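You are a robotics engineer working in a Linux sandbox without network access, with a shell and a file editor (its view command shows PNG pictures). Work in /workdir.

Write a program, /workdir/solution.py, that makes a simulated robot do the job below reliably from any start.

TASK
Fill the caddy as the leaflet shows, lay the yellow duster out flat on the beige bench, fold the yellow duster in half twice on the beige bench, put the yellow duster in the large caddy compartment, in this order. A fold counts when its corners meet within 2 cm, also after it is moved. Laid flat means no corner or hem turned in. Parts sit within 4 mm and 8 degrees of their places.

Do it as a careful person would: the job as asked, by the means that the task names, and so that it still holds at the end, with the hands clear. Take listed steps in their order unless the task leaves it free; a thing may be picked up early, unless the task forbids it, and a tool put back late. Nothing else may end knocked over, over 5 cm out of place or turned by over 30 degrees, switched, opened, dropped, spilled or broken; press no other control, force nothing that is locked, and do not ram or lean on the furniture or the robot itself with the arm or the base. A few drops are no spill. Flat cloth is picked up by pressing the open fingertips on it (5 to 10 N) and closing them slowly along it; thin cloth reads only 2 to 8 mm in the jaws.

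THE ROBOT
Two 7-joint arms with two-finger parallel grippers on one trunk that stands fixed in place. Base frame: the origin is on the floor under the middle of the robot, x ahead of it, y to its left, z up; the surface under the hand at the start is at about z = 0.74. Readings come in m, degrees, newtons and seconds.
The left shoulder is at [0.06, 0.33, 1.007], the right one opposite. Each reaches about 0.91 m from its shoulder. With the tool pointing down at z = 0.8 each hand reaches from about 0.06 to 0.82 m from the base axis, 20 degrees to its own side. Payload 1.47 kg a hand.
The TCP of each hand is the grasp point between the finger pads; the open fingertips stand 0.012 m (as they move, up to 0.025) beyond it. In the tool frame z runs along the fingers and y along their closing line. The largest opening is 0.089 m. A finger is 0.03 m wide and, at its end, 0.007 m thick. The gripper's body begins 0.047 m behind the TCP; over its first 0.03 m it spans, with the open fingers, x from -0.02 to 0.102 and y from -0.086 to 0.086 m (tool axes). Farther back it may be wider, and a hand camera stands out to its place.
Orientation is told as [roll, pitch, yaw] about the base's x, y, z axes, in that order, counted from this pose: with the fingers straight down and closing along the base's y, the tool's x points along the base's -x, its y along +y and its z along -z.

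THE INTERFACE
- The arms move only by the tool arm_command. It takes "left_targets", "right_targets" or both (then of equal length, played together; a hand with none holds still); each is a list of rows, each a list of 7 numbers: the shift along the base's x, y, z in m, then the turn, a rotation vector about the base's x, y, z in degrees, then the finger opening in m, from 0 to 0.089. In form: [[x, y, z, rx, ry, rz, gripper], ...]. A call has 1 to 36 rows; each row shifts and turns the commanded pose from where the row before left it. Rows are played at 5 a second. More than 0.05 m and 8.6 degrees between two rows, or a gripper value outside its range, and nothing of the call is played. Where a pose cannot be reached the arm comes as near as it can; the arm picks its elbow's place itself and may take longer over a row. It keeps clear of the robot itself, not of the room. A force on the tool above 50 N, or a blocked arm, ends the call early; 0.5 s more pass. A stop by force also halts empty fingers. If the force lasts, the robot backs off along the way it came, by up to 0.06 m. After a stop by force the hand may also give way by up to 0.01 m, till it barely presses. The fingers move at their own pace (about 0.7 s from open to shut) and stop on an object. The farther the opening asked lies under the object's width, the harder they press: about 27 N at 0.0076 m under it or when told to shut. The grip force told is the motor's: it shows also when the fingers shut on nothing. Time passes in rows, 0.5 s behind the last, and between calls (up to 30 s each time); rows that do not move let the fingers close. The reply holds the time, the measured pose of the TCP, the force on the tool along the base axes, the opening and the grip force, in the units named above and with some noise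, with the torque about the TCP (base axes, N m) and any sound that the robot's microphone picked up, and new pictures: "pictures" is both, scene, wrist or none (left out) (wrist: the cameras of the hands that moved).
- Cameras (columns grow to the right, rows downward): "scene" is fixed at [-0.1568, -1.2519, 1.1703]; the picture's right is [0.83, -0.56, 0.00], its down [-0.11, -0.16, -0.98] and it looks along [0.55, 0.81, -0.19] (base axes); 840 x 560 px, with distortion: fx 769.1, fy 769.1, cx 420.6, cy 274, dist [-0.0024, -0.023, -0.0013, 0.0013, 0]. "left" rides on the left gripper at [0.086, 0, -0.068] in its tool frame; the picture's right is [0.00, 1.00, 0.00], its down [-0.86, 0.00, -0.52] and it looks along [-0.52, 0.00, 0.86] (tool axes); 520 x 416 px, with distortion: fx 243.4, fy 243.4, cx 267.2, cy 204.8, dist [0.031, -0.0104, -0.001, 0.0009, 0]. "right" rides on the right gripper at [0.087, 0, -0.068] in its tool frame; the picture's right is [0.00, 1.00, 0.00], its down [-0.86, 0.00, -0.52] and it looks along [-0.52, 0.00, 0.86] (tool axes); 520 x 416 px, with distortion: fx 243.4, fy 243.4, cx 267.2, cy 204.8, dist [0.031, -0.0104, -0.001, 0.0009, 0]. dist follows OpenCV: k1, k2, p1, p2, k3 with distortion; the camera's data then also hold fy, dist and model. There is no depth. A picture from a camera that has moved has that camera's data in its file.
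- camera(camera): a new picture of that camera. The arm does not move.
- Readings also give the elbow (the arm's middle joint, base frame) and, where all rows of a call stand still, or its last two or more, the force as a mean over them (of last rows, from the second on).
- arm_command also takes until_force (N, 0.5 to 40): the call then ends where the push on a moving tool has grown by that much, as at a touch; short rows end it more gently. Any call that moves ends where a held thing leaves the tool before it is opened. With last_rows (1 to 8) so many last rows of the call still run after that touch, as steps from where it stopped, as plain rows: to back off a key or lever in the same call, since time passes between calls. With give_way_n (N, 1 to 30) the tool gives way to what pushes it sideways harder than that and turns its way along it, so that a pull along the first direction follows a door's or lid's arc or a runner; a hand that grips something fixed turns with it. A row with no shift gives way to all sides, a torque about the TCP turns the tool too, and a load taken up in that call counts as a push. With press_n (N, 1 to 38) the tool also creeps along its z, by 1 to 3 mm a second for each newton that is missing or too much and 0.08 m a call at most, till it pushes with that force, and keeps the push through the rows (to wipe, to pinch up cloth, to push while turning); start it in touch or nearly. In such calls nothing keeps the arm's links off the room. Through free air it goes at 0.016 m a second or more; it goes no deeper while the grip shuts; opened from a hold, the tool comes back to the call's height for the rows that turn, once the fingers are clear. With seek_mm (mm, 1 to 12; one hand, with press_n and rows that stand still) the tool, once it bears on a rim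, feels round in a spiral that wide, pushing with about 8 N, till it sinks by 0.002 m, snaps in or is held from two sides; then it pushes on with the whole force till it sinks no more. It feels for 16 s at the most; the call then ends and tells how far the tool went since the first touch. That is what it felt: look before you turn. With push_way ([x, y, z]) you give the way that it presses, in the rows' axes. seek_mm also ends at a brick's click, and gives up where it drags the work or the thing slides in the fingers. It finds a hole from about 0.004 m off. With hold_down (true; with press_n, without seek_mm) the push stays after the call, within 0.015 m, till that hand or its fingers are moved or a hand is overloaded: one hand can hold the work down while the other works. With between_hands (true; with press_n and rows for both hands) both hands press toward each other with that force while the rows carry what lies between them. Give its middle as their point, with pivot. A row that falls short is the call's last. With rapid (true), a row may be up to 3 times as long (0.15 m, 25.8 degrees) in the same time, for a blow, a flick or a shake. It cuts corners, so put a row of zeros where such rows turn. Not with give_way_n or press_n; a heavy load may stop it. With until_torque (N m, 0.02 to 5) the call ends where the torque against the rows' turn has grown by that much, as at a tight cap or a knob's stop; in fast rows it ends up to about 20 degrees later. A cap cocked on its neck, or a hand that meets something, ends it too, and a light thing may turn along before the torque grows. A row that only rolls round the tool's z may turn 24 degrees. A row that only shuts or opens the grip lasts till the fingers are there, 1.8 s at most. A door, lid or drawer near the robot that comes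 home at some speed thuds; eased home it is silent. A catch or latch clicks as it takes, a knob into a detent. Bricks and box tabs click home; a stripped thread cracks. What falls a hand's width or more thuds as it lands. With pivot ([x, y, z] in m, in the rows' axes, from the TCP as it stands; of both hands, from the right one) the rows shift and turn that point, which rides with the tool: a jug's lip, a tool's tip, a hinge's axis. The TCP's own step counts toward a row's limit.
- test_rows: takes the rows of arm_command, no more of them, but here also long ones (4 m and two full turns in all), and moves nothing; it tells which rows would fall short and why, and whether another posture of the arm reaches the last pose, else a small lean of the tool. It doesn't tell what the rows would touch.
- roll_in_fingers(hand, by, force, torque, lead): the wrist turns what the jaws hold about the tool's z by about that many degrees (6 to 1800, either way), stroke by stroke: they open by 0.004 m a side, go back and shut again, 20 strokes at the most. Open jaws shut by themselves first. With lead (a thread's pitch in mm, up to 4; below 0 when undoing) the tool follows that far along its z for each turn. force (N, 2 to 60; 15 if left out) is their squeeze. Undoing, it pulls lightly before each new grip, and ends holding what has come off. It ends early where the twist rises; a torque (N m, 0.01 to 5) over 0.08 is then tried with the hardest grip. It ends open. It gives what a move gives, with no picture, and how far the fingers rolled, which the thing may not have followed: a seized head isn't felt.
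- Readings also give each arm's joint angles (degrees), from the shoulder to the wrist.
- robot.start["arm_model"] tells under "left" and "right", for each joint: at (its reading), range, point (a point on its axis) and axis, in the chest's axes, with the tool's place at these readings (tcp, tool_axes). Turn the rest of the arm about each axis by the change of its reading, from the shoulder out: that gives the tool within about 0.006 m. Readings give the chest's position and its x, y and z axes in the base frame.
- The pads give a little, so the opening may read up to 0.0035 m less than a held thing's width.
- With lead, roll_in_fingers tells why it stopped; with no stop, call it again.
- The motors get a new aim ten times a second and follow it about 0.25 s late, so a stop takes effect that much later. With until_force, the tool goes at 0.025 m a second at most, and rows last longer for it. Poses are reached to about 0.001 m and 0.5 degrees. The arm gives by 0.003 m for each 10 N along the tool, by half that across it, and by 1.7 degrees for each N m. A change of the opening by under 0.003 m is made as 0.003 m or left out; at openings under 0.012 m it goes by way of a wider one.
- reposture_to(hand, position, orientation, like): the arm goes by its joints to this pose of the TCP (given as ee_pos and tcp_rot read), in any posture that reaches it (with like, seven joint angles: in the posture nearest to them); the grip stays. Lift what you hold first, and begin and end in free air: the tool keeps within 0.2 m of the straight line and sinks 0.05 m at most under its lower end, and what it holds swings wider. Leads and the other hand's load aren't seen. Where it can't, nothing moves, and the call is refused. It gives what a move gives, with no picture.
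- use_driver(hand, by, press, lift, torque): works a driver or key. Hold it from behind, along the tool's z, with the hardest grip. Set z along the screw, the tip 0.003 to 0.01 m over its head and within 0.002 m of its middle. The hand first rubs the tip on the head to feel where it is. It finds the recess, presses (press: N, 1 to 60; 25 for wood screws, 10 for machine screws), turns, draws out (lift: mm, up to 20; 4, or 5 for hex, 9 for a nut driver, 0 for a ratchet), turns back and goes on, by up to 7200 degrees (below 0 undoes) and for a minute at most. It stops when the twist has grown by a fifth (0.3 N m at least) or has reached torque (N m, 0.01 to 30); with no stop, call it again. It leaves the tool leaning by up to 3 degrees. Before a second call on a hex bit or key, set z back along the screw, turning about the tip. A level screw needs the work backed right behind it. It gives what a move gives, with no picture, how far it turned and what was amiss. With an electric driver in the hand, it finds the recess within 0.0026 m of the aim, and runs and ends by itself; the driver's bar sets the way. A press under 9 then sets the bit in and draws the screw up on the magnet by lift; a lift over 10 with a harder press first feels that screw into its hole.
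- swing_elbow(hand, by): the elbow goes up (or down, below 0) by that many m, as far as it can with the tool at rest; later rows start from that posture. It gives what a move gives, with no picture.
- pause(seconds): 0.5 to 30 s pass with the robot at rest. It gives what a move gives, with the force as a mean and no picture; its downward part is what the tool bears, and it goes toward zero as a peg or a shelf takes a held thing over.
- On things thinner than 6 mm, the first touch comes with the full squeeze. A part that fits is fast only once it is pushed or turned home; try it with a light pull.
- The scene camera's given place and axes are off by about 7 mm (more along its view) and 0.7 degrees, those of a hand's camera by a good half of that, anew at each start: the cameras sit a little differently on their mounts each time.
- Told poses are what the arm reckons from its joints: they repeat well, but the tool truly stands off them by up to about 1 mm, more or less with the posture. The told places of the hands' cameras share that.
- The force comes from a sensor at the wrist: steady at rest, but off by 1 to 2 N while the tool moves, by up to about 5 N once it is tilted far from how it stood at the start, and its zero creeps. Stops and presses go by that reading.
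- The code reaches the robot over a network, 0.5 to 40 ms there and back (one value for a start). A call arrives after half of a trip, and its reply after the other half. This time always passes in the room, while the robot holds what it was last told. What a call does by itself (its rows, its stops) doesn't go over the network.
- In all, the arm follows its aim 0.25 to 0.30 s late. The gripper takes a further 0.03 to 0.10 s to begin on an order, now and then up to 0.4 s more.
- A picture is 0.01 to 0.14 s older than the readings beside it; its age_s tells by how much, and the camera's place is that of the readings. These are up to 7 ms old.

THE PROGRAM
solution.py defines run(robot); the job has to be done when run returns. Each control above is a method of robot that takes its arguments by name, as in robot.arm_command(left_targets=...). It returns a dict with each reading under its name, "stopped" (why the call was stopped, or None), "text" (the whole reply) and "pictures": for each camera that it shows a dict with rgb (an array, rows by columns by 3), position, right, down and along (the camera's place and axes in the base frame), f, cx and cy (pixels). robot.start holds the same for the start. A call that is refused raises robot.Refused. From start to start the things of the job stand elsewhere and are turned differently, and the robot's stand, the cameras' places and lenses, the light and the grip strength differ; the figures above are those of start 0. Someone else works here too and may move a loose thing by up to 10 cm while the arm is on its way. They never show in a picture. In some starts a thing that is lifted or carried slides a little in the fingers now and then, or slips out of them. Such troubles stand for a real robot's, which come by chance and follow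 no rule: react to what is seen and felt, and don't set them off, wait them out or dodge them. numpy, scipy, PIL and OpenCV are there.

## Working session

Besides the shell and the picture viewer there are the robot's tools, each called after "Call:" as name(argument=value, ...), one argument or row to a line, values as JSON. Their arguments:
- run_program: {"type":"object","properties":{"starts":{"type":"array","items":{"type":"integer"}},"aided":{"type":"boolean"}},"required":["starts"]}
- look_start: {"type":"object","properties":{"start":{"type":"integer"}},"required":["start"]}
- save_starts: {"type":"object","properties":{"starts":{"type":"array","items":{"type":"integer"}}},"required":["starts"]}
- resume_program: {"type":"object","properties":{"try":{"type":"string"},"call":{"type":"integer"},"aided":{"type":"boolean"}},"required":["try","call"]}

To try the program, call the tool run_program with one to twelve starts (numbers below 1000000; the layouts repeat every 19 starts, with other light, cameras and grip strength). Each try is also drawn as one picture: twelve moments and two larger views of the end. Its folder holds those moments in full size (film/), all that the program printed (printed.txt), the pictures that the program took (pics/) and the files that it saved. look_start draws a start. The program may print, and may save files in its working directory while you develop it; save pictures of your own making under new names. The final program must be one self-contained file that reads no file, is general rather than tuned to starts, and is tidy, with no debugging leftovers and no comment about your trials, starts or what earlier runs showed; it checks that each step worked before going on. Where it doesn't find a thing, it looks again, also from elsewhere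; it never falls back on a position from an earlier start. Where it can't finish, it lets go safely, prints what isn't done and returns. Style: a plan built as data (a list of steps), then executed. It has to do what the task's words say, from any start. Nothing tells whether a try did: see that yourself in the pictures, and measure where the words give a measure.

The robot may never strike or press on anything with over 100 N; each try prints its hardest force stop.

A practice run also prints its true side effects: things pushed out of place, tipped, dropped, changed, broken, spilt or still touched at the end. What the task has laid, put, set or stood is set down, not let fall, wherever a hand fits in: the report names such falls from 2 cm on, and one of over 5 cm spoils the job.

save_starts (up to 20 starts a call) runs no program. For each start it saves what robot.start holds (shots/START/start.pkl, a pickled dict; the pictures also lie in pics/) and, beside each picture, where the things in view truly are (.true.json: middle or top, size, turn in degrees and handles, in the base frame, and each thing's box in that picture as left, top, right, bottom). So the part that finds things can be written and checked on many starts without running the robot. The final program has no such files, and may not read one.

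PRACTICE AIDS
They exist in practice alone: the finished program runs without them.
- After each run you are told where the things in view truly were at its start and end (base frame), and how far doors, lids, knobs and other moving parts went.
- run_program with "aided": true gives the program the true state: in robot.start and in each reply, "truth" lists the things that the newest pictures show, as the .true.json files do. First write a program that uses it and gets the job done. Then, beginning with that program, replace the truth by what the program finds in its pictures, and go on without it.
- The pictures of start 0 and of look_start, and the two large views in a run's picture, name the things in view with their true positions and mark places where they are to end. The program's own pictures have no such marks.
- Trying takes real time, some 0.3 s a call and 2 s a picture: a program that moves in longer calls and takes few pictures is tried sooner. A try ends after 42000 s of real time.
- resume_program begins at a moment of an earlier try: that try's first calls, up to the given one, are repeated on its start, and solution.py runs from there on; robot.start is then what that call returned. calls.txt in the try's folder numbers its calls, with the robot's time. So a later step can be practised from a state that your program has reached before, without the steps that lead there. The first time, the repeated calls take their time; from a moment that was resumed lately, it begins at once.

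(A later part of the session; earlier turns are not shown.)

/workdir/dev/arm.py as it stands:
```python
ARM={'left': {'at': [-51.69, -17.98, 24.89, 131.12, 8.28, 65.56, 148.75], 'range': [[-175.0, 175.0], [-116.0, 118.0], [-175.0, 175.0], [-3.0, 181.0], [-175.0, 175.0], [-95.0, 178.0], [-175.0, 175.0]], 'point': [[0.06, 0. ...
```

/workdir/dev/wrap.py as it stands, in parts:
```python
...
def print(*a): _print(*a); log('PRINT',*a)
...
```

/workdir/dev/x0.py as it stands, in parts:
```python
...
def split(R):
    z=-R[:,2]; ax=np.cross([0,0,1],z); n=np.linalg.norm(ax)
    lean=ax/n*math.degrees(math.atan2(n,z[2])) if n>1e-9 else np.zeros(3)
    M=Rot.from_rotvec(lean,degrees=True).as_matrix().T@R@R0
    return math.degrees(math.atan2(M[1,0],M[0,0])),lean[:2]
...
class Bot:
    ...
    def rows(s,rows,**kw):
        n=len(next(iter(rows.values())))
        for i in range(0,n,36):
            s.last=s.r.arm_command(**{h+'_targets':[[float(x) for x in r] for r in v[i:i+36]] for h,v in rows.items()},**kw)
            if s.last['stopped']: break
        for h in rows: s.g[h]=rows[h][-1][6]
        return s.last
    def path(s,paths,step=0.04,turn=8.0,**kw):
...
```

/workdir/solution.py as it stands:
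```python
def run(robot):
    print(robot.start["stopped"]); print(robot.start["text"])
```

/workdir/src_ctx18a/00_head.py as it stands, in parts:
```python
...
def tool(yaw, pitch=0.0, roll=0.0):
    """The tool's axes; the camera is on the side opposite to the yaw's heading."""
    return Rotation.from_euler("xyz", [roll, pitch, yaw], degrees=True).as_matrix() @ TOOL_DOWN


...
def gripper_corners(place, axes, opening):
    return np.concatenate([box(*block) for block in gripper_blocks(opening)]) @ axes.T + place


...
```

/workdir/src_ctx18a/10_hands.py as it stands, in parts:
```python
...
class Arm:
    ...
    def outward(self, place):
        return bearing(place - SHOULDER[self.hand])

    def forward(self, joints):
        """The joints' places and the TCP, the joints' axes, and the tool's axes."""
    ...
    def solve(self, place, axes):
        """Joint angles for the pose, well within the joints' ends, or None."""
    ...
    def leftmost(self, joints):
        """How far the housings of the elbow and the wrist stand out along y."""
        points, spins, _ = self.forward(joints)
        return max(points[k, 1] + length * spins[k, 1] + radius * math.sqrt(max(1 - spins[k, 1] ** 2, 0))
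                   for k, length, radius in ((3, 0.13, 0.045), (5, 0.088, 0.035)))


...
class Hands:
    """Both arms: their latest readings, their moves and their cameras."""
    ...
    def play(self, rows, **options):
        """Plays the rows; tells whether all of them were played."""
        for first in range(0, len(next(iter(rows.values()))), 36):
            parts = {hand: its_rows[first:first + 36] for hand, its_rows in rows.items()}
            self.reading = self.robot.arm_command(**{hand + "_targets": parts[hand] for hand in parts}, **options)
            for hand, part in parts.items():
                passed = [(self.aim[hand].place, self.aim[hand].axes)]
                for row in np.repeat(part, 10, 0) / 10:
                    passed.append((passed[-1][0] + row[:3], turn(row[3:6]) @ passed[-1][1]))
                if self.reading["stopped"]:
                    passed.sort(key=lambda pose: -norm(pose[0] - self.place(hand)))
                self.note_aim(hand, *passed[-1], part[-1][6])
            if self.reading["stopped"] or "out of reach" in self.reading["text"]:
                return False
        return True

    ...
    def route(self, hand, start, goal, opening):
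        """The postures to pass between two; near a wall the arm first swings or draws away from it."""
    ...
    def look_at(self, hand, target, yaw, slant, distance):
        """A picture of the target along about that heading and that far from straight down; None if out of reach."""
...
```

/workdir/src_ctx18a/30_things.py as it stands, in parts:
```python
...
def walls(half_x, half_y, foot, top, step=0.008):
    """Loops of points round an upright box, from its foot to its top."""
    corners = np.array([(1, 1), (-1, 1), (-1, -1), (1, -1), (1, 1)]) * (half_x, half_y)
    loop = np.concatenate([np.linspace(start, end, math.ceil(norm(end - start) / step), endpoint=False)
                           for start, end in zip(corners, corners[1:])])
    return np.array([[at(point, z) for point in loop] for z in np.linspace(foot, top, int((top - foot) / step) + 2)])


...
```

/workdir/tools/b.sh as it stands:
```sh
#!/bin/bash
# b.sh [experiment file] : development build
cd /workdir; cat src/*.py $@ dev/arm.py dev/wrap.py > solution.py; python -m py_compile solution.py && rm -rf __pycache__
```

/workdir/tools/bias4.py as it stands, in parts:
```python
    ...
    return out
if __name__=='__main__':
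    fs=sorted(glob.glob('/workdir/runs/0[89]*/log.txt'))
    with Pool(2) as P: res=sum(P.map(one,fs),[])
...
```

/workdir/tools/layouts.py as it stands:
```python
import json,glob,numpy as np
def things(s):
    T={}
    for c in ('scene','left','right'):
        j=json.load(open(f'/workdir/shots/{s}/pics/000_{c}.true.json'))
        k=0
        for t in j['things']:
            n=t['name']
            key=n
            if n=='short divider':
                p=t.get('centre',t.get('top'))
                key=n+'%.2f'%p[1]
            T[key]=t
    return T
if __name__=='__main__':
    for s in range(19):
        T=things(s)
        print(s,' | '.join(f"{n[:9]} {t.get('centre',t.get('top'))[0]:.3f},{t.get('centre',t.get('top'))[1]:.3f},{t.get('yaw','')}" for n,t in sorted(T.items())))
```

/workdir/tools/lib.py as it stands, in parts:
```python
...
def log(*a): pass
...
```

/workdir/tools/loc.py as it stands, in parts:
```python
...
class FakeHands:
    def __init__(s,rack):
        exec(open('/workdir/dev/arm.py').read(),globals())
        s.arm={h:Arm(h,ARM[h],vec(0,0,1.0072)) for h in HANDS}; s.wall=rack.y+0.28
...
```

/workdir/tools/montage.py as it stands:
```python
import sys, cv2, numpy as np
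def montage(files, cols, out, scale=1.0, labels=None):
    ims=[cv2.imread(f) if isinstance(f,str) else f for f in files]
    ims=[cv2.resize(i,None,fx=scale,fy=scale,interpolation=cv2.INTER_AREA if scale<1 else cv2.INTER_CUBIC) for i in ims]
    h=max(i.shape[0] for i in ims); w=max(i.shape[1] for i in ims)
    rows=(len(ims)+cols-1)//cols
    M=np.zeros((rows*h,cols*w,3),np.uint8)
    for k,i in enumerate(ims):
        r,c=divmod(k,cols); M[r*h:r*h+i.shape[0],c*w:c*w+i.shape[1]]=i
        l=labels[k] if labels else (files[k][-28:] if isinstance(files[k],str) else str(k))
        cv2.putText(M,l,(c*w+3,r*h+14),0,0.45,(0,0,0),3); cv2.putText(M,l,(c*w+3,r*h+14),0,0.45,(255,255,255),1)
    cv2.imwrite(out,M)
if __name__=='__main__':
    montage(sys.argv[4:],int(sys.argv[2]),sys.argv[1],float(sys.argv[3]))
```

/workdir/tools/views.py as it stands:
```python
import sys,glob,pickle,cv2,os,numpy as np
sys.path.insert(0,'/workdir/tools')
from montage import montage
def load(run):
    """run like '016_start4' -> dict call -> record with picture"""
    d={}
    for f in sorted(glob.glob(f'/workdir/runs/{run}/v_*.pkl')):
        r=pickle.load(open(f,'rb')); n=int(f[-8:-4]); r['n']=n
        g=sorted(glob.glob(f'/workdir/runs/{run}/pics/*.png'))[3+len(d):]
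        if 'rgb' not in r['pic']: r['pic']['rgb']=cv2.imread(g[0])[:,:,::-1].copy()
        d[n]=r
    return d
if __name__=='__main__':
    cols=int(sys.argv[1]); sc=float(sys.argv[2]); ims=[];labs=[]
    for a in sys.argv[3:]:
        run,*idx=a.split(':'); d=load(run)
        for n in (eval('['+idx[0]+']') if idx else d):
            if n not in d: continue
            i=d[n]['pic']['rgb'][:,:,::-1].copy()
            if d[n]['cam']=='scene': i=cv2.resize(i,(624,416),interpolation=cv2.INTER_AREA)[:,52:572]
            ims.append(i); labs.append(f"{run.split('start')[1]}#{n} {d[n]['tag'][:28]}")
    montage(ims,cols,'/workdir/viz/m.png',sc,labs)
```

```bash
cd /workdir && cat dev/arm.py | cut -c1-200; cat > tools/wallgap.py <<'E'
from lib import *
import re,os,collections
exec(open('/workdir/dev/arm.py').read())
H=Hands.__new__(Hands); H.arm={h:Arm(h,ARM[h],vec(0,0,1.0071)) for h in HANDS}
if __name__=='__main__':
  A=H.arm[LEFT]
  for j in ([28.1,-72.1,-1.3,159,-1.1,93.1,-134.3],[32.0,-71.7,-4.0,158.4,-4.1,93.3,-129.7]): print(round(0.59-A.leftmost(vec(*j)),4))
  near=collections.defaultdict(list); N=0
  for f in sorted(glob.glob('/workdir/runs/'+sys.argv[1]+'/log.txt')):
    d=os.path.dirname(f); L=open(f).read().split('\n')
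    m=[l for l in L if l.startswith('MOUNT') and l.endswith(')')]
    if not m or not os.path.exists(d+'/calls.txt'): continue
    N+=1
    rx,ry,_=map(float,m[0].rsplit('(',1)[1][:-1].split(',')); H.walls=vec(rx/1e3-RACK_FROM_EDGE+0.6,ry/1e3+0.28)
    kinds={int(l.split()[0]):l.split()[3] for l in open(d+'/calls.txt') if l.split()[0].isdigit()}
    seen={}
    for l in L:
        x=re.match(r'  #(\d+) \S+s/\S+ (\S+) l:.*? w(\S+) j(\[.*?\])',l)
        if not x: continue
        j=vec(*eval(x[4]))
        if x[2].startswith('travel') and kinds.get(int(x[1]))=='arm_command': print('FALLBACK',d[-12:],l[:200])
        pts,sp,ax=A.forward(j); e,w=(H.walls[1]-(pts[k,1]+ln*sp[k,1]+r*math.sqrt(max(1-sp[k,1]**2,0))) for k,ln,r in ((3,.13,.045),(5,.088,.035)))
        g=(H.walls-gripper_corners(pts[7],ax,float(x[3]))[:,:2]).min()
        for nm,v in (('elbow',e),('wrist',w),('grip',g)):
            if v<0.02: k=(nm,x[2].split('<')[0],'look' in x[2]); seen[k]=min(seen.get(k,1),v)
    for k,v in seen.items(): near[k].append((round(v*1000),d[-12:].replace('_start',':')))
  print(N)
  for k in sorted(near): print(k,len(near[k]),sorted(near[k])[:7])
E
cd tools && python wallgap.py '0[89]*'
```

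```text
ARM={'left': {'at': [-51.69, -17.98, 24.89, 131.12, 8.28, 65.56, 148.75], 'range': [[-175.0, 175.0], [-116.0, 118.0], [-175.0, 175.0], [-3.0, 181.0], [-175.0, 175.0], [-95.0, 178.0], [-175.0, 175.0]],
-0.0008
-0.0164
89
('elbow', 'travel', True) 4 [(-10, '087:342'), (-1, '084:405'), (-1, '089:519'), (0, '097:576')]
('elbow', 'wait', True) 3 [(-1, '084:405'), (-1, '089:519'), (0, '097:576')]
('grip', 'come_down_to', False) 9 [(2, '089:511'), (5, '089:515'), (6, '089:519'), (9, '084:405'), (10, '097:576'), (14, '087:434'), (15, '093:548')]
('grip', 'grip', False) 43 [(-17, '090:524'), (-12, '090:530'), (-8, '090:525'), (-7, '090:526'), (-3, '087:433'), (-2, '090:528'), (-1, '084:409')]
('grip', 'lift_off', False) 40 [(-1, '087:433'), (-1, '089:513'), (-1, '090:528'), (-1, '093:542'), (0, '093:547'), (1, '087:436'), (2, '087:418')]
('grip', 'lower', False) 38 [(-3, '087:433'), (-2, '090:528'), (-1, '087:432'), (-1, '091:546'), (0, '087:342'), (0, '089:508'), (0, '089:513')]
('grip', 'reach_for', False) 4 [(4, '089:515'), (7, '084:405'), (9, '089:511'), (9, '097:576')]
('grip', 'rise', False) 3 [(11, '090:530'), (13, '090:524'), (17, '090:525')]
('grip', 'shove', False) 4 [(-1, '090:530'), (1, '090:524'), (12, '090:526'), (18, '090:525')]
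('grip', 'take', False) 39 [(-16, '087:342'), (-15, '089:508'), (-15, '091:550'), (-11, '084:409'), (-8, '091:542'), (-7, '087:430'), (-7, '091:544')]
('grip', 'travel', False) 42 [(-16, '087:342'), (-15, '091:550'), (-11, '084:409'), (-9, '089:508'), (-7, '091:544'), (-6, '087:430'), (-4, '097:570')]
('grip', 'travel', True) 48 [(-5, '089:511'), (-3, '090:529'), (-2, '084:401'), (-2, '087:434'), (-2, '093:553'), (-1, '089:516'), (-1, '091:543')]
('grip', 'wait', True) 49 [(-5, '089:511'), (-3, '090:529'), (-3, '093:554'), (-2, '087:434'), (-2, '093:553'), (-1, '089:516'), (-1, '091:543')]
('wrist', 'grip', False) 8 [(0, '089:513'), (1, '087:342'), (6, '091:551'), (6, '097:570'), (8, '087:418'), (8, '090:524'), (10, '090:525')]
('wrist', 'lift_off', False) 5 [(0, '089:513'), (1, '087:418'), (5, '087:342'), (6, '091:551'), (6, '097:570')]
('wrist', 'lower', False) 5 [(0, '089:513'), (1, '087:342'), (6, '091:551'), (6, '097:570'), (8, '087:418')]
('wrist', 'rise', False) 3 [(5, '090:525'), (7, '090:524'), (10, '090:530')]
('wrist', 'shove', False) 4 [(-3, '090:524'), (3, '090:530'), (6, '090:525'), (20, '090:526')]
('wrist', 'take', False) 5 [(0, '087:342'), (0, '089:513'), (6, '091:551'), (7, '087:418'), (8, '097:570')]
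('wrist', 'travel', False) 5 [(0, '087:342'), (1, '089:513'), (6, '091:551'), (8, '087:418'), (8, '097:570')]
('wrist', 'travel', True) 32 [(-4, '091:551'), (-3, '089:512'), (0, '090:524'), (2, '087:342'), (2, '087:436'), (2, '091:544'), (3, '091:550')]
('wrist', 'wait', True) 31 [(-5, '089:512'), (0, '090:524'), (2, '087:342'), (2, '087:436'), (3, '091:550'), (4, '084:406'), (4, '087:418')]
```

```bash
cd /workdir && cat src/40_grips.py | sed -n 1,110p; cat > dev/w.py <<'E'
def run(robot):
    H=Hands(robot); H.walls=vec(0.83,0.5905)
    A=H.arm[LEFT]; target=vec(0.266,0.286,0.81); out=A.outward(target)
    def look_from(hand,place,axes):
        goal=A.solve(place,axes); way=H.route(hand,H.joints(hand),goal,OPEN)
        print(np.round(way,1))
        for joints in way[1:]:
            points,_,its=A.forward(joints); ang=Rotation.from_matrix(its@TOOL_DOWN).as_euler("xyz",degrees=True)
            try:
                H.reading=robot.reposture_to(hand=hand,position=points[7].tolist(),orientation=ang.tolist(),like=joints.tolist()); print('ok',H.joints(hand))
            except robot.Refused as e: print('REFUSED',e); return
    H.look_from=look_from
    H.look_at(LEFT,target,out+330,40,0.3)
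E
tools/b.sh dev/w.py
```

```text
# ---------------------------------------------------------------- choosing a grip

@dataclass(frozen=True)
class Jaws:
    """The width that is gripped, the opening to come to it with, and the opening that holds it."""
    width: float
    approach: float
    shut: float


@dataclass(eq=False)
class Part:
    """One part of the kit: its place in the caddy's frame, and its grips from above as (offset, depth)."""
    name: str
    shape: Shape
    home: Pose
    jaws: Jaws
    grips: tuple

    def turned_to(self, pose):
        """The poses that are as good as the given one."""
        return [pose, pose.then(Pose(0, 0, 180))] if self.shape.colour is BRIGHT else [pose]


FACES, EDGES, NECK = Jaws(0.003, 0.014, 0.0), Jaws(0.044, 0.056, 0.0), Jaws(0.028, 0.05, 0.0)
LONG = Part("long divider", LONG_DIVIDER, Pose(0, -0.046, 90), FACES,
            ((0.0, 0.026), (0.012, 0.026), (0.025, 0.02), (0.04, 0.02), (0.06, 0.026)))
FAR = Part("far short divider", SHORT_DIVIDER, Pose(0.034, -0.101, 0), FACES,
           ((0.0, 0.026), (0.012, 0.026), (0.024, 0.026)))
NEAR = replace(FAR, name="near short divider", home=Pose(-0.034, -0.101, 0))
PAD = Part("sponge", SPONGE, Pose(-0.0678, -0.1003, 0, 0.003), Jaws(0.03, 0.046, 0.014),
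           ((0.0, 0.024), (0.012, 0.024), (0.024, 0.024), (0.0, 0.011)))
CLEANER = Part("cream cleaner", CREAM, Pose(0, -0.1003, 0, 0.003), NECK, ((0.0, 0.028),))
SPRAYER = Part("glass spray", SPRAY, Pose(0.0678, -0.1003, 0, 0.003), NECK, ((0.0, 0.035),))
DIVIDERS, LOOSE = (LONG, FAR, NEAR), (PAD, CLEANER, SPRAYER)
KIT = DIVIDERS + LOOSE


@dataclass
class Grip:
    """The tool's pose in the frame of the part that it holds."""
    point: np.ndarray
    axes: np.ndarray
    jaws: Jaws
    cost: float = 0.0

    def on(self, pose, lift=0.0):
        return pose.world(self.point) + UP * lift, pose.axes @ self.axes

    def holding(self, points, place, axes):
        """Where the part's points are with the tool at that pose."""
        return (points - self.point) @ self.axes @ axes.T + place


def grips_of(part):
    """All ways to take a standing part from above."""
    yaws = range(0, 360, 15) if part.shape.round else (90, 270)
    for yaw, pitch, (offset, depth) in product(yaws, (0, 10, -10, 20, -20, 30, -30), part.grips):
        axes = tool(yaw, pitch)
        for y in {offset, -offset}:
            point = vec(0.0, y, part.shape.top - depth + 0.006) - (tip_length(part.jaws.width) - 0.006) * axes[:, 2]
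            yield Grip(point, axes, part.jaws, abs(pitch) / 10 + offset / 0.02 + 5 * (depth < 0.015))


def room_for(grip, pose, obstacles):
    """The least gap between the obstacles and the gripper on its way down to the grip, less a margin for tall ones."""
    near = obstacles[np.linalg.norm((obstacles - pose.world(grip.point))[:, :2], axis=1) < 0.19]
    margins = 0.004 * (near[:, 2] > SPONGE.top + 0.004)
    return min((gripper_gaps(*grip.on(pose, up), grip.jaws.approach, near) - margins).min(initial=1.0)
               for up in (0.0, 0.03, 0.06))


def carrying_lift(hands, part, grip, start, goal, obstacles):
    """The least lift at which part and gripper pass well clear of all obstacles; or None."""
    tree = cKDTree(obstacles)

    def clear(joints):
        points, _, axes = hands.arm[LEFT].forward(joints)
        return (tree.query(grip.holding(part.shape.body, points[7], axes))[0].min() > 0.025
                and gripper_gaps(points[7], axes, grip.jaws.width, obstacles).min() > 0.015)

    for lift in (0.09, 0.12, 0.15, 0.175):
        ends = [hands.posture(LEFT, *grip.on(pose, lift), grip.jaws.approach) for pose in (start, goal)]
        if all(joints is not None for joints in ends):
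            route = hands.route(LEFT, *ends, grip.jaws.width)
            if all(map(clear, np.concatenate([np.linspace(*leg, 12) for leg in zip(route, route[1:])]))):
                return lift
    return None


def choose_grip(hands, part, start, goals, obstacles, suits=None):
    """The best grip that takes the part from its start to one of the goals, that goal and the lift; or None."""
    options, tall = [], obstacles[obstacles[:, 2] > CADDY_RIM + 0.005]
    for grip in filter(suits, grips_of(part)):
        room = room_for(grip, start, tall if part in DIVIDERS else obstacles)
        for goal in goals if room > 0.001 else []:
            least, cost = min(room, room_for(grip, goal, tall)), grip.cost
            for place, axes in (grip.on(start), grip.on(goal)):
                wrist = abs((yaw_and_lean(axes)[0] - hands.arm[LEFT].outward(place)) % 360 - 180)
                cost += wrist / 180 + max(wrist - 140, 0) / 10
            if least > 0.001:
                options.append((cost + max(0.008 - least, 0) / 0.002, grip, goal))
    for _, grip, goal in sorted(options, key=lambda option: option[0]):
        if all(hands.posture(LEFT, *grip.on(pose), grip.jaws.approach) is not None for pose in (goal, start)):
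            lift = carrying_lift(hands, part, grip, start, goal, obstacles)
            if lift:
                return grip, goal, lift
    return None
```

Call:
resume_program(
  try="096_start576",
  call=190,
)

```text
start 576: the program ran to its end; ended at 270 s after 1 calls; force stops 0; side effects: none; picture: runs/100_start576/film.png
truly, at the start (base frame, m): caddy middle [0.516, 0.277, 0.765], turned -91.0 degrees; long divider middle [0.344, 0.31, 0.765], turned -90.0 degrees; short divider middle [0.379, 0.376, 0.765], turned -90.0 degrees; short divider middle [0.379, 0.244, 0.765], turned -90.0 degrees; glass spray bottle middle [0.266, 0.065, 0.816], turned 151.0 degrees; cream cleaner bottle middle [0.266, 0.286, 0.811], turned 172.0 degrees; pink sponge middle [0.302, 0.515, 0.77], turned 37.0 degrees; yellow duster middle [0.484, -0.109, 0.755], its own corners [[0.541, -0.049, 0.743], [0.599, -0.139, 0.741], [0.389, -0.112, 0.741], [0.429, 0.029, 0.741]], 41% lying open; beige bench top [0.53, -0.38, 0.74], turned -90.0 degrees; large caddy compartment top [0.516, 0.331, 0.743], turned -91.0 degrees; leaflet middle [0.734, 0.31, 0.873], turned -90.0 degrees
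truly, at the end (base frame, m): caddy middle [0.515, 0.276, 0.765], turned -91.0 degrees; long divider middle [0.515, 0.23, 0.766], turned 179.0 degrees; short divider middle [0.48, 0.175, 0.766], turned 89.0 degrees; short divider middle [0.548, 0.174, 0.766], turned -91.0 degrees; glass spray bottle middle [0.266, 0.065, 0.816], turned 151.0 degrees; cream cleaner bottle middle [0.266, 0.286, 0.811], turned 172.0 degrees; pink sponge middle [0.446, 0.176, 0.774], turned -91.0 degrees; yellow duster middle [0.484, -0.109, 0.755], its own corners [[0.541, -0.049, 0.743], [0.599, -0.139, 0.741], [0.389, -0.112, 0.741], [0.429, 0.029, 0.741]], 41% lying open; beige bench top [0.53, -0.38, 0.74], turned -90.0 degrees; large caddy compartment top [0.516, 0.33, 0.743], turned -91.0 degrees
[[  28.1  -72.1   -1.3  159.    -1.1   93.1 -134.3]
 [ -12.2  -80.2    0.   164.7    0.    95.5  125.7]]
ok [-11.1 -80.5  -0.7 164.8  -0.7  95.6 126.7]
```

```bash
cd /workdir && cat > dev/w.py <<'E'
def run(robot):
    H=Hands(robot); H.walls=vec(0.83,0.5905); hand=LEFT
    A=H.arm[LEFT]; j0=H.joints(LEFT)
    def to(joints):
        points,_,its=A.forward(joints); ang=Rotation.from_matrix(its@TOOL_DOWN).as_euler("xyz",degrees=True)
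        try:
            H.reading=robot.reposture_to(hand=hand,position=points[7].tolist(),orientation=ang.tolist(),like=joints.tolist()); print('ok',np.round(points[7],3),np.round(joints),H.joints(hand),H.reading['stopped']); return True
        except robot.Refused as e: print('REFUSED',np.round(points[7],3),np.round(joints),e)
    for dx in (-0.001,-0.003,-0.008,-0.016):
        j=A.solve(vec(0.1866+dx,0.3577,0.972),tool(-42))
        if j is None: print('none',dx); continue
        if to(j): to(j0)
    to(A.solve(vec(0.3,0.33,0.98),tool(-90)))
    for z in (0.95,1.0,1.06):
      for yaw in (-42,-90,180):
        for x in (0.23,0.21,0.19,0.17):
            j=A.solve(vec(x,0.35,z),tool(yaw))
            if j is None: print('none',x,z,yaw); break
            if not to(j): break
E
tools/b.sh dev/w.py
```

```text
(no output)
```

Call:
resume_program(
  try="096_start576",
  call=190,
)

```text
start 576: the program ran to its end; ended at 306 s after 38 calls; force stops 0; side effects: none; picture: runs/101_start576/film.png
truly, at the start (base frame, m): caddy middle [0.516, 0.277, 0.765], turned -91.0 degrees; long divider middle [0.344, 0.31, 0.765], turned -90.0 degrees; short divider middle [0.379, 0.376, 0.765], turned -90.0 degrees; short divider middle [0.379, 0.244, 0.765], turned -90.0 degrees; glass spray bottle middle [0.266, 0.065, 0.816], turned 151.0 degrees; cream cleaner bottle middle [0.266, 0.286, 0.811], turned 172.0 degrees; pink sponge middle [0.302, 0.515, 0.77], turned 37.0 degrees; yellow duster middle [0.484, -0.109, 0.755], its own corners [[0.541, -0.049, 0.743], [0.599, -0.139, 0.741], [0.389, -0.112, 0.741], [0.429, 0.029, 0.741]], 41% lying open; beige bench top [0.53, -0.38, 0.74], turned -90.0 degrees; large caddy compartment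 top [0.516, 0.331, 0.743], turned -91.0 degrees; leaflet middle [0.734, 0.31, 0.873], turned -90.0 degrees
truly, at the end (base frame, m): caddy middle [0.515, 0.276, 0.765], turned -91.0 degrees; long divider middle [0.515, 0.23, 0.766], turned 179.0 degrees; short divider middle [0.48, 0.175, 0.766], turned 89.0 degrees; short divider middle [0.548, 0.174, 0.766], turned -91.0 degrees; glass spray bottle middle [0.266, 0.065, 0.816], turned 151.0 degrees; cream cleaner bottle middle [0.266, 0.286, 0.811], turned 172.0 degrees; pink sponge middle [0.446, 0.176, 0.774], turned -91.0 degrees; yellow duster middle [0.484, -0.109, 0.755], its own corners [[0.541, -0.049, 0.743], [0.599, -0.139, 0.741], [0.389, -0.112, 0.741], [0.429, 0.029, 0.741]], 41% lying open; beige bench top [0.53, -0.38, 0.74], turned -90.0 degrees; large caddy compartment top [0.516, 0.33, 0.743], turned -91.0 degrees
   0. 157.   0.  90. 131.] [ -7.  -66.5   0.  157.    0.1  89.6 130.9] None
ok [0.21 0.35 1.  ] [ -8. -72.   0. 158.   0.  93. 130.] [ -7.4 -71.9  -0.2 158.3  -0.1  93.5 130.4] None
ok [0.19 0.35 1.  ] [ -9. -77.   0. 159.   0.  98. 129.] [ -7.8 -77.   -0.4 159.3  -0.3  97.7 129.8] None
REFUSED [0.17 0.35 1.  ] [-10. -82.   0. 160.   0. 102. 128.] it found no way there; nothing moved
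ok [0.23 0.35 1.  ] [ -7. -67.   0. 157.   0.  90.  83.] [ -8.1 -66.3   0.9 156.8   0.8  89.7  82.1] None
ok [0.21 0.35 1.  ] [ -8. -72.   0. 158.   0.  93.  82.] [ -8.4 -71.6   0.5 158.2   0.5  93.6  81.8] None
ok [0.19 0.35 1.  ] [ -9. -77.   0. 159.   0.  98.  81.] [-10.2 -77.1   0.7 159.4   0.7  97.6  80. ] None
REFUSED [0.17 0.35 1.  ] [-10. -82.   0. 160.   0. 102.  80.] it found no way there; nothing moved
ok [0.23 0.35 1.  ] [ -7. -67.   0. 157.   0.  90.  -7.] [ -6.3 -66.2  -0.1 156.8  -0.3  89.7  -6.2] None
ok [0.21 0.35 1.  ] [ -8. -72.   0. 158.   0.  93.  -8.] [ -7.1 -71.7  -0.1 158.2  -0.3  93.6  -7. ] None
ok [0.19 0.35 1.  ] [ -9. -77.   0. 159.   0.  98.  -9.] [ -8.3 -76.9   0.  159.3  -0.2  97.8  -8.1] None
ok [0.17 0.35 1.  ] [-10. -82.   0. 160.   0. 102. -10.] [-10.2 -82.1   0.2 160.    0.  102.2 -10. ] None
ok [0.23 0.35 1.06] [ -7. -62.   0. 146.   0.  97. 131.] [ -5.6 -62.4  -0.8 145.6  -0.4  96.9 132. ] None
ok [0.21 0.35 1.06] [ -8. -67.   0. 147.   0. 100. 130.] [ -7.3 -66.8  -0.3 146.8  -0.1 100.1 130.4] None
ok [0.19 0.35 1.06] [ -9. -71.   0. 148.   0. 103. 129.] [ -9.3 -71.1   0.  147.6   0.2 103.5 128.6] None
ok [0.17 0.35 1.06] [-10. -75.   0. 148.   0. 107. 128.] [-11.4 -75.    0.1 148.2   0.4 106.8 126.6] None
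ok [0.23 0.35 1.06] [ -7. -62.   0. 146.   0.  97.  83.] [ -8.1 -62.2   0.8 145.5   0.7  97.   82.3] None
ok [0.21 0.35 1.06] [ -8. -67.   0. 147.   0. 100.  82.] [ -8.8 -66.7   0.5 146.7   0.5 100.1  81.7] None
ok [0.19 0.35 1.06] [ -9. -71.   0. 148.   0. 103.  81.] [-10.3 -71.2   0.6 147.7   0.5 103.5  80.1] None
ok [0.17 0.35 1.06] [-10. -75.   0. 148.   0. 107.  80.] [-10.5 -75.2   0.1 148.3   0.1 106.9  79.7] None
ok [0.23 0.35 1.06] [ -7. -62.   0. 146.   0.  97.  -7.] [ -6.6 -62.3  -0.1 145.5  -0.1  96.9  -6.6] None
ok [0.21 0.35 1.06] [ -8. -67.   0. 147.   0. 100.  -8.] [ -7.6 -66.8   0.1 146.7   0.  100.   -7.5] None
ok [0.19 0.35 1.06] [ -9. -71.   0. 148.   0. 103.  -9.] [ -7.6 -71.   -0.4 147.6  -0.4 103.4  -7.8] None
ok [0.17 0.35 1.06] [-10. -75.   0. 148.   0. 107. -10.] [-10.1 -75.   -0.1 148.3  -0.1 106.8 -10.1] None
```

```bash
cd /workdir && cat runs/101*/printed.txt | cut -c1-260
```

```text
REFUSED [0.186 0.358 0.972] [-12. -80.   0. 165.   0.  96. 126.] it found no way there; nothing moved
REFUSED [0.184 0.358 0.972] [-13. -81.   0. 165.   0.  96. 125.] it found no way there; nothing moved
REFUSED [0.179 0.358 0.972] [-13. -82.   0. 165.   0.  97. 125.] it found no way there; nothing moved
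REFUSED [0.171 0.358 0.972] [-14. -85.   0. 165.   0.  99. 124.] it found no way there; nothing moved
ok [0.3  0.33 0.98] [  0. -49.   0. 154.   0.  75.  90.] [ -1.6 -49.1   1.3 153.7   1.1  75.4  89.2] None
ok [0.23 0.35 0.95] [ -7. -69.   0. 166.   0.  83. 131.] [ -5.2 -68.7  -1.3 165.8  -1.1  83.  132.6] None
ok [0.21 0.35 0.95] [ -8. -75.   0. 167.   0.  88. 130.] [ -7.7 -75.1   0.3 167.4   0.   87.7 130.4] None
REFUSED [0.19 0.35 0.95] [ -9. -82.   0. 169.   0.  93. 129.] it found no way there; nothing moved
ok [0.23 0.35 0.95] [ -7. -69.   0. 166.   0.  83.  83.] [ -7.9 -68.8   1.1 165.8   0.8  83.1  82.3] None
REFUSED [0.21 0.35 0.95] [ -8. -75.   0. 167.   0.  88.  82.] it found no way there; nothing moved
ok [0.23 0.35 0.95] [ -7. -69.   0. 166.   0.  83.  -7.] [ -6.3 -69.   -0.1 165.9  -0.2  83.   -6.3] None
ok [0.21 0.35 0.95] [ -8. -75.   0. 167.   0.  88.  -8.] [ -7.5 -75.5   0.  167.5  -0.2  87.9  -7.3] None
ok [0.19 0.35 0.95] [ -9. -82.   0. 169.   0.  93.  -9.] [ -8.6 -82.1   0.  168.8  -0.2  93.2  -8.4] None
REFUSED [0.17 0.35 0.95] [-10. -88.   0. 170.   0.  99. -10.] it found no way there; nothing moved
ok [0.23 0.35 1.  ] [ -7. -67.   0. 157.   0.  90. 131.] [ -7.  -66.5   0.  157.    0.1  89.6 130.9] None
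ok [0.21 0.35 1.  ] [ -8. -72.   0. 158.   0.  93. 130.] [ -7.4 -71.9  -0.2 158.3  -0.1  93.5 130.4] None
ok [0.19 0.35 1.  ] [ -9. -77.   0. 159.   0.  98. 129.] [ -7.8 -77.   -0.4 159.3  -0.3  97.7 129.8] None
REFUSED [0.17 0.35 1.  ] [-10. -82.   0. 160.   0. 102. 128.] it found no way there; nothing moved
ok [0.23 0.35 1.  ] [ -7. -67.   0. 157.   0.  90.  83.] [ -8.1 -66.3   0.9 156.8   0.8  89.7  82.1] None
ok [0.21 0.35 1.  ] [ -8. -72.   0. 158.   0.  93.  82.] [ -8.4 -71.6   0.5 158.2   0.5  93.6  81.8] None
ok [0.19 0.35 1.  ] [ -9. -77.   0. 159.   0.  98.  81.] [-10.2 -77.1   0.7 159.4   0.7  97.6  80. ] None
REFUSED [0.17 0.35 1.  ] [-10. -82.   0. 160.   0. 102.  80.] it found no way there; nothing moved
ok [0.23 0.35 1.  ] [ -7. -67.   0. 157.   0.  90.  -7.] [ -6.3 -66.2  -0.1 156.8  -0.3  89.7  -6.2] None
ok [0.21 0.35 1.  ] [ -8. -72.   0. 158.   0.  93.  -8.] [ -7.1 -71.7  -0.1 158.2  -0.3  93.6  -7. ] None
ok [0.19 0.35 1.  ] [ -9. -77.   0. 159.   0.  98.  -9.] [ -8.3 -76.9   0.  159.3  -0.2  97.8  -8.1] None
ok [0.17 0.35 1.  ] [-10. -82.   0. 160.   0. 102. -10.] [-10.2 -82.1   0.2 160.    0.  102.2 -10. ] None
ok [0.23 0.35 1.06] [ -7. -62.   0. 146.   0.  97. 131.] [ -5.6 -62.4  -0.8 145.6  -0.4  96.9 132. ] None
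ok [0.21 0.35 1.06] [ -8. -67.   0. 147.   0. 100. 130.] [ -7.3 -66.8  -0.3 146.8  -0.1 100.1 130.4] None
ok [0.19 0.35 1.06] [ -9. -71.   0. 148.   0. 103. 129.] [ -9.3 -71.1   0.  147.6   0.2 103.5 128.6] None
ok [0.17 0.35 1.06] [-10. -75.   0. 148.   0. 107. 128.] [-11.4 -75.    0.1 148.2   0.4 106.8 126.6] None
ok [0.23 0.35 1.06] [ -7. -62.   0. 146.   0.  97.  83.] [ -8.1 -62.2   0.8 145.5   0.7  97.   82.3] None
ok [0.21 0.35 1.06] [ -8. -67.   0. 147.   0. 100.  82.] [ -8.8 -66.7   0.5 146.7   0.5 100.1  81.7] None
ok [0.19 0.35 1.06] [ -9. -71.   0. 148.   0. 103.  81.] [-10.3 -71.2   0.6 147.7   0.5 103.5  80.1] None
ok [0.17 0.35 1.06] [-10. -75.   0. 148.   0. 107.  80.] [-10.5 -75.2   0.1 148.3   0.1 106.9  79.7] None
ok [0.23 0.35 1.06] [ -7. -62.   0. 146.   0.  97.  -7.] [ -6.6 -62.3  -0.1 145.5  -0.1  96.9  -6.6] None
ok [0.21 0.35 1.06] [ -8. -67.   0. 147.   0. 100.  -8.] [ -7.6 -66.8   0.1 146.7   0.  100.   -7.5] None
ok [0.19 0.35 1.06] [ -9. -71.   0. 148.   0. 103.  -9.] [ -7.6 -71.   -0.4 147.6  -0.4 103.4  -7.8] None
ok [0.17 0.35 1.06] [-10. -75.   0. 148.   0. 107. -10.] [-10.1 -75.   -0.1 148.3  -0.1 106.8 -10.1] None
```

```bash
cd /workdir && cat > tools/tucked.py <<'E'
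import glob,re,os,collections,sys
near=collections.defaultdict(list); N=0
for f in sorted(glob.glob('/workdir/runs/0[5-9]*/log.txt')):
    d=os.path.dirname(f); L=open(f).read().split('\n')
    if not os.path.exists(d+'/calls.txt'): continue
    N+=1
    K=[l.split() for l in open(d+'/calls.txt') if l.split()[0].isdigit()]
    last=max([int(x[1]) for x in (re.match(r'  #(\d+) ',l) for l in L) if x],default=0)
    kinds={i+1:k[3] for i,k in enumerate(K[len(K)-last:])} if len(K)>=last else {}
    seen={}
    for l in L:
        x=re.match(r'  #(\d+) \S+s/\S+ (\S+) ',l)
        if not x: continue
        if x[2].startswith('travel') and kinds.get(int(x[1]))=='arm_command': print('FALLBACK',d[-12:],l[:170])
        for j in re.findall(r' j(\[.*?\])',l):
            j=eval(j)
            if j[1]<-60: k=x[2]; seen[k]=min(seen.get(k,1),j[1])
    for k,v in seen.items(): near[k].append((v,d.split('/')[-1].replace('_start',':')))
print(N)
for k in sorted(near): print(k,len(near[k]),sorted(near[k])[:6])
E
python tools/tucked.py | head -60; grep -n "posture\|\.solve(" src/45_rescue.py
```

```text
FALLBACK /058_start21   #307 502s/573 travel<pinch<open_out r:[0.4568 0.1215 0.9552] [ 0.  0. 179.8] F[-0.3 0. -0.1] T[ 0.02 -0.03 0. ] w0.06 j[16, 34, 45, 83, -24, 74, 63] right hand out of r
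FALLBACK 067_start152   #356 518s/521 travel<rescue<fit l:[0.4653 0.0283 0.9073] [ 0.2 -45.1 84.9] F[-2.4 -0.7 -1. ] T[ 0.17 -0.25 -0.26] w0.044 j[40, 37, 15, 82, -36, 100, -34]
FALLBACK 072_start159   #940 1498s/1303 travel<come_down_to<hand_over l:[0.4206 0.0674 1.0025] [ -0.2 -60.1 -89.7] F[-2.3 -1.4 -1.2] T[ 0.04 -0.19 0.32] w0.0441 j[14, -14, -1, 141, 72, 62, 61]
FALLBACK 082_start300   #770 1565s/2317 travel<pinch<open_out r:[ 0.7024 -0.1591 0.9546] [  0.2  -0.2 -175.6] F[-0.3 -2. -0.3] T[ 0.19 -0.08 0.03] w0.0601 j[6, 44, 17, 56, -12, 81, 16]
FALLBACK 082_start300   #793 1605s/2361 travel<pinch<open_out r:[ 0.7074 -0.1534 0.9538] [ 0.  -0.1 177.8] F[-0.6 -0.8 -0.9] T[ 0.05 -0.11 0.03] w0.04 j[6, 46, 18, 53, -13, 82, 23]
FALLBACK 082_start302   #114 220s/254 travel<pinch<open_out r:[ 0.6144 -0.2991 0.9536] [  0.1  -0.1 -178.5] F[-0.1 -0.4 -0.2] T[ 0.04 -0.05 -0.02] w0.0399 j[-25, 20, 33, 97, -12, 67, 10]
FALLBACK 082_start302   #568 1091s/1644 travel<pinch<open_out r:[ 0.6307 -0.2888 0.9547] [ 0.3  0. 175.3] F[0.2 0.4 0.1] T[-0.06 0.  -0.02] w0.0601 j[-12, 21, 20, 92, -8, 68, 14]
FALLBACK 082_start302   #735 1451s/2149 travel<pinch<open_out r:[ 0.6465 -0.1414 0.9538] [  0.   0. -156.1] F[-0.8 0. -0.1] T[ 0.02 -0.11 -0.01] w0.0601 j[154, -55, -103, 76, -53, 88, 21]
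FALLBACK 082_start304   #414 809s/1253 travel<pinch<open_out r:[ 0.6841 -0.1694 0.9553] [  0.1  0. -152.6] F[ 0.7 -0.2 0.2] T[0.03 0.11 0.01] w0.06 j[-12, 44, 45, 66, -30, 81, 2]
FALLBACK 082_start304   #437 847s/1282 travel<pinch<open_out r:[ 0.6898 -0.1697 0.9556] [  0.1  -0.1 -143.8] F[ 0.7 -0.2 0. ] T[ 0.04 0.11 -0.02] w0.04 j[-10, 45, 42, 64, -29, 81, -8]
FALLBACK 082_start304   #761 1553s/2436 travel<pinch<open_out r:[ 0.6814 -0.122  0.9551] [ -0.2  -0.2 -146.9] F[ 1.1 -0.5 0.6] T[ 0.1  0.18 -0.01] w0.0596 j[-3, 46, 40, 61, -28, 82, -2]
FALLBACK 085_start410   #92 174s/225 travel<pinch<open_out r:[ 0.6495 -0.1504 0.9536] [ 0.  -0.2 180. ] F[ 0.  0.6 -0.5] T[-0.08 0.02 0.01] w0.0596 j[1, 31, 22, 78, -12, 73, 24]
FALLBACK 085_start411   #415 854s/1162 travel<pinch<open_out r:[ 0.6967 -0.22  0.9554] [ -0.1 -0.2 177.7] F[ 0.4 -0.1 -0.2] T[ 0.02 0.06 -0.01] w0.06 j[-10, 41, 33, 66, -21, 79, 22]
FALLBACK 087_start429   #470 700s/650 travel<pinch<open_out r:[ 0.6506 -0.1502 0.9555] [ 0.1 -0.1 177.7] F[-0.3 0.4 -0.4] T[-0.06 -0.07 0. ] w0.0595 j[2, 32, 21, 78, -12, 73, 26]
FALLBACK 089_start515   #447 663s/573 travel<pinch<open_out r:[0.4752 0.1051 0.9549] [  0.  -0.2 -177.9] F[-0.7 -0.4 -0.9] T[ 0.06 -0.11 0.01] w0.0605 j[15, 33, 42, 83, -22, 73, 57]
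FALLBACK 090_start524   #465 716s/770 travel<pinch<open_out r:[ 0.651 -0.1503 0.9548] [ 0.  -0.2 179.9] F[0.2 0.3 0.3] T[-0.03 0.03 0.01] w0.0601 j[2, 32, 21, 78, -11, 73, 24]
FALLBACK 091_start543   #319 475s/581 travel<pinch<open_out r:[ 0.6481 -0.1523 0.9538] [ -0.1  -0.1 -179.6] F[-0.5 0.3 -0.4] T[-0.03 -0.08 0.01] w0.0596 j[0, 31, 23, 79, -12, 72, 23] head pan,
FALLBACK 095_start541   #152 1310s/545 travel<pinch<open_out r:[ 0.6266 -0.2153 0.9559] [  0.   0.2 -175.1] F[-0.5 -0.5 -0.8] T[ 0.07 -0.09 0.02] w0.0598 j[-8, 23, 24, 91, -10, 68, 13] head pa
FALLBACK 095_start541   #497 2021s/1938 travel<pinch<open_out r:[ 0.6781 -0.2052 0.9541] [  0.2  0. -171.5] F[-1.1 -0.9 -0.9] T[ 0.15 -0.16 0.02] w0.0605 j[-19, 42, 48, 72, -30, 79, 19] head p
201
grip<let_fall_flat<quarter 1 [(-87, '087:432')]
grip<let_fall_flat<stow 1 [(-66, '056:17')]
let_fall_flat<quarter<execute 1 [(-84, '087:432')]
let_fall_flat<stow 1 [(-61, '056:17')]
pinch<open_out<spread 1 [(-65, '082:302')]
quarter<execute 1 [(-87, '087:432')]
rise<see<quarter 1 [(-76, '087:432')]
stow 1 [(-66, '056:17')]
take_side<quarter<execute 1 [(-67, '087:432')]
travel<look_from<look_around 58 [(-77, '066:150'), (-76, '052:17'), (-76, '058:17'), (-76, '064:120'), (-76, '064:131'), (-76, '067:150')]
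travel<look_from<look_at 17 [(-80, '058:25'), (-80, '062:101'), (-80, '065:139'), (-80, '084:405'), (-80, '089:519'), (-80, '097:576')]
travel<look_from<survey 3 [(-63, '084:404'), (-63, '084:406'), (-63, '085:404')]
wait<look_from<look_around 58 [(-77, '066:150'), (-76, '052:17'), (-76, '058:17'), (-76, '064:131'), (-76, '067:150'), (-76, '082:302')]
wait<look_from<look_at 17 [(-80, '058:25'), (-80, '062:101'), (-80, '065:139'), (-80, '084:405'), (-80, '089:519'), (-80, '097:576')]
wait<stow 1 [(-61, '056:17')]
97:            joints = self.hands.posture(LEFT, passed, axes, opening)
```

```bash
cd /workdir && cat > tools/elbow.py <<'E'
from wallgap import *
A=H.arm[LEFT]; rows=[]
for f in sorted(glob.glob('/workdir/runs/0[7-9]*/log.txt')):
    d=os.path.dirname(f); L=open(f).read().split('\n')
    m=[l for l in L if l.startswith('MOUNT') and l.endswith(')')]
    if not m: continue
    rx,ry,_=map(float,m[0].rsplit('(',1)[1][:-1].split(','))
    best={}
    for l in L:
        x=re.match(r'  #(\d+) \S+s/\S+ (\S+) l:.*? w(\S+) j(\[.*?\])',l)
        if not x: continue
        j=vec(*eval(x[4]))
        if abs(j[2])>12 and not x[2].startswith('travel'):
            k=x[2].split('<')[0]; best[k]=max(best.get(k,(0,)),(round(A.leftmost(j),3),x[1],x[4].replace(' ','')))
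    if best: k=max(best,key=best.get); rows.append((best[k][0],d[-12:],'edge',round(rx/1e3-RACK_FROM_EDGE,3),'wall',round(ry/1e3+.28,3),k,best[k][1:]))
for r in sorted(rows,reverse=True)[:22]: print(*r)
print(sorted({(round(r[3],2),round(r[5],2)) for r in rows}))
E
cd tools; python elbow.py; grep -n "quarter" ../runs/087_start432/log.txt | grep -v "wait<\|camera" | sed 's/F\[.*w0/w0/' | cut -c1-200 | head -30
```

```text
0.689 093_start548 edge 0.229 wall 0.791 wait ('13', '[-26,0,-16,100,-8,87,133]')
0.688 090_start526 edge 0.28 wall 0.739 wait ('180', '[-30,-1,-13,113,0,68,-12]')
0.688 087_start431 edge 0.28 wall 0.74 wait ('195', '[-29,-1,-14,113,0,68,-12]')
0.682 091_start548 edge 0.229 wall 0.79 wait ('13', '[-26,-1,-15,101,-8,87,133]')
0.576 090_start528 edge 0.33 wall 0.69 wait ('174', '[-8,3,-14,112,1,64,-78]')
0.53 084_start400 edge 0.23 wall 0.691 stow ('471', '[89,-29,-29,126,-23,76,-23]')
0.525 090_start527 edge 0.23 wall 0.74 stow ('540', '[83,-27,-25,126,-21,75,-25]')
0.522 089_start519 edge 0.23 wall 0.589 stow ('491', '[74,-26,-18,126,-16,74,-29]')
0.521 097_start576 edge 0.229 wall 0.59 stow ('550', '[73,-26,-17,126,-16,74,-29]')
0.521 093_start552 edge 0.229 wall 0.691 stow ('399', '[73,-26,-17,126,-16,74,-28]')
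0.521 093_start549 edge 0.23 wall 0.64 stow ('523', '[73,-26,-17,126,-17,74,-29]')
0.521 091_start549 edge 0.229 wall 0.639 stow ('1491', '[73,-26,-17,127,-16,73,-29]')
0.521 091_start546 edge 0.229 wall 0.74 stow ('479', '[73,-26,-17,126,-17,74,-29]')
0.521 090_start529 edge 0.23 wall 0.789 stow ('765', '[73,-26,-17,127,-17,74,-29]')
0.521 089_start514 edge 0.23 wall 0.69 stow ('418', '[73,-26,-17,126,-16,74,-28]')
0.521 089_start510 edge 0.231 wall 0.792 stow ('527', '[73,-26,-17,126,-16,74,-29]')
0.521 089_start508 edge 0.229 wall 0.74 stow ('758', '[73,-26,-17,126,-17,74,-29]')
0.521 087_start435 edge 0.23 wall 0.639 stow ('425', '[73,-26,-17,126,-16,74,-29]')
0.521 084_start405 edge 0.23 wall 0.589 stow ('566', '[73,-26,-17,126,-17,74,-29]')
0.521 082_start302 edge 0.23 wall 0.64 trial ('393', '[73,-26,-17,126,-17,74,-28]')
0.52 089_start511 edge 0.23 wall 0.64 stow ('661', '[74,-26,-17,126,-16,74,-28]')
0.52 087_start434 edge 0.23 wall 0.79 stow ('593', '[74,-26,-17,126,-16,74,-29]')
[(0.23, 0.59), (0.23, 0.64), (0.23, 0.69), (0.23, 0.74), (0.23, 0.79), (0.28, 0.64), (0.28, 0.74), (0.33, 0.64), (0.33, 0.69), (0.38, 0.54), (0.38, 0.64), (0.38, 0.74), (0.43, 0.69)]
704:  #540 974s/1149 take_side<quarter<execute l:[0.2488 0.0276 0.7416] [-30.2  0.1 92.9] w0.0887 j[165, -60, -98, 152, -102, 82, 52]
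705:  #541 978s/1160 take_side<quarter<execute l:[0.2176 0.0257 0.7698] [-39.9  0.1 92.7] w0.0029 j[175, -67, -93, 153, -102, 103, 61]
707:  #542 983s/1180 quarter<execute l:[0.4753 0.0413 0.7785] [ 0.  0.1 93.2] w0.0029 j[147, -87, -89, 114, -87, 90, -6]
708:  #543 984s/1183 grip<let_fall_flat<quarter l:[0.4762 0.0416 0.7786] [ 0.  0.1 93.2] w0.0209 j[147, -87, -89, 114, -87, 90, -6]
709:  #544 986s/1186 let_fall_flat<quarter<execute l:[0.4761 0.041 0.8286] [ 0.  0.2 93.2] w0.0209 j[148, -84, -84, 112, -82, 93, -6]
710:  #545 988s/1187 rise<see<quarter l:[0.4759 0.0412 0.9505] [ 0.  0.2 93.2] w0.0209 j[150, -76, -72, 104, -72, 103, -8]
728:PEEK quartered open 0.27 top 0.757 gaps [7, 8, 2, 12, 10, 10] [[0, 1, 11], [3, 4, 6], [-1, -2, 2], [-2, -2, 0]]
```

```bash
cd /workdir && cat > tools/elbow2.py <<'E'
from wallgap import *
A=H.arm[LEFT]; rows=[]
for f in sorted(glob.glob('/workdir/runs/0[6-9]*/log.txt')):
    d=os.path.dirname(f); L=open(f).read().split('\n'); prev=[]
    for l in L:
        x=re.match(r'  #(\d+) \S+s/\S+ (\S+) l:(\[.*?\]) (\[.*?\]).*? w(\S+) j(\[.*?\])(.*)',l)
        if x: prev.append(x)
        if l.startswith('TAKE') and float(prev[-1][3][1:-1].split()[0])<0.25:
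            x=prev[-1]; j=vec(*eval(x[6])); rows.append((j[2],d[-12:],x[2].split('<')[1],x[3],x[4],[p[6].replace(' ','') for p in prev[-3:]],round(A.leftmost(j),3),np.round(A.forward(j)[0][3],2),x[7][:60]))
rows.sort(key=lambda r:r[0]); print(len(rows),[int(r[0]) for r in rows])
for r in rows[:9]+rows[30:32]+rows[-2:]: print(*r[1:])
E
cd tools; python elbow2.py
```

```text
62 [-93, -92, -2, -2, -2, -1, 3, 7, 8, 8, 8, 8, 9, 10, 10, 10, 10, 10, 10, 10, 10, 10, 10, 10, 10, 10, 10, 10, 10, 10, 11, 11, 11, 11, 11, 11, 11, 11, 11, 11, 11, 11, 11, 11, 12, 12, 12, 12, 12, 12, 12, 12, 12, 12, 13, 13, 13, 13, 13, 14, 14, 16]
087_start432 quarter [0.2176 0.0257 0.7698] [-39.9  0.1 92.7] ['[71,-17,4,157,-45,42,22]', '[165,-60,-98,152,-102,82,52]', '[175,-67,-93,153,-102,103,61]'] 0.357 [0.33 0.3  1.12] 
087_start432 stow [0.2185 0.0509 0.7698] [-40.  0.2 90.2] ['[70,-23,3,162,-45,41,18]', '[160,-50,-98,156,-102,73,51]', '[170,-44,-92,159,-96,80,62]'] 0.379 [0.27 0.31 1.22] 
082_start310 trial [ 0.22  -0.133  0.7708] [-40.3  0.1 93. ] ['[79,11,1,125,-42,48,23]', '[78,28,-3,123,-54,35,36]', '[86,26,-2,123,-60,48,46]'] 0.213 [0.07 0.15 1.25] 
084_start400 stow [0.2175 0.0508 0.7702] [-40.4 -0.2 89.8] ['[70,-23,3,162,-45,40,18]', '[73,8,-11,155,-85,25,54]', '[81,1,-2,159,-78,40,60]'] 0.342 [0.07 0.27 1.3 ] 
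090_start527 stow [0.2187 0.0504 0.7703] [-40.  0.  90.2] ['[70,-23,3,162,-45,40,18]', '[74,8,-11,155,-84,25,54]', '[80,1,-2,159,-78,40,60]'] 0.345 [0.07 0.27 1.3 ] 
082_start310 quarter [ 0.218 -0.1239 0.7702] [-40.1 -0.1 90.2] ['[75,9,5,128,-44,47,22]', '[77,27,-3,125,-58,34,36]', '[85,24,-1,126,-63,46,46]'] 0.222 [0.08 0.16 1.25] 
/061_start25 stow [0.2312 0.0377 0.7762] [-15.  0.1 90.3] ['[71,-20,4,160,-45,41,19]', '[62,8,3,154,-82,28,53]', '[58,-2,3,159,-40,20,9]'] 0.395 [0.08 0.29 1.3 ]  head pan, tilt: [0.9, 58.6]
082_start302 trial [0.2178 0.003 0.7709] [-40.1  0.  90.6] ['[72,-13,3,153,-46,41,21]', '[66,12,1,148,-76,28,49]', '[73,8,7,150,-74,43,57]'] 0.307 [0.08 0.24 1.29] 
082_start301 trial [0.2172 0.0031 0.7714] [-40.  0.1 90.8] ['[72,-13,4,153,-46,42,22]', '[66,12,2,148,-76,29,50]', '[73,8,8,150,-74,43,57]'] 0.305 [0.08 0.24 1.29] 
082_start302 trial [0.2174 0.043 0.7711] [-40.  0.2 88.5] ['[71,-22,3,161,-46,40,17]', '[60,8,3,155,-85,27,53]', '[67,2,11,159,-80,40,60]'] 0.34 [0.07 0.27 1.3 ] 
082_start302 trial [0.2176 0.0498 0.7703] [-39.8  0.1 90.3] ['[71,-22,2,162,-45,41,19]', '[60,7,3,156,-84,27,54]', '[67,1,11,159,-78,40,60]'] 0.345 [0.07 0.27 1.3 ] 
097_start576 quarter [ 0.217 -0.0647 0.77 ] [-40.3  0.2 89.9] ['[63,0,16,140,-44,44,22]', '[62,20,11,137,-70,34,44]', '[69,17,14,138,-72,47,54]'] 0.262 [0.1  0.2  1.27] 
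089_start519 quarter [ 0.2175 -0.0641 0.7714] [-39.8  0.2 90.1] ['[62,-1,17,140,-45,43,22]', '[61,20,12,136,-70,34,44]', '[68,17,16,138,-71,47,53]'] 0.26 [0.1  0.2  1.27] 
```

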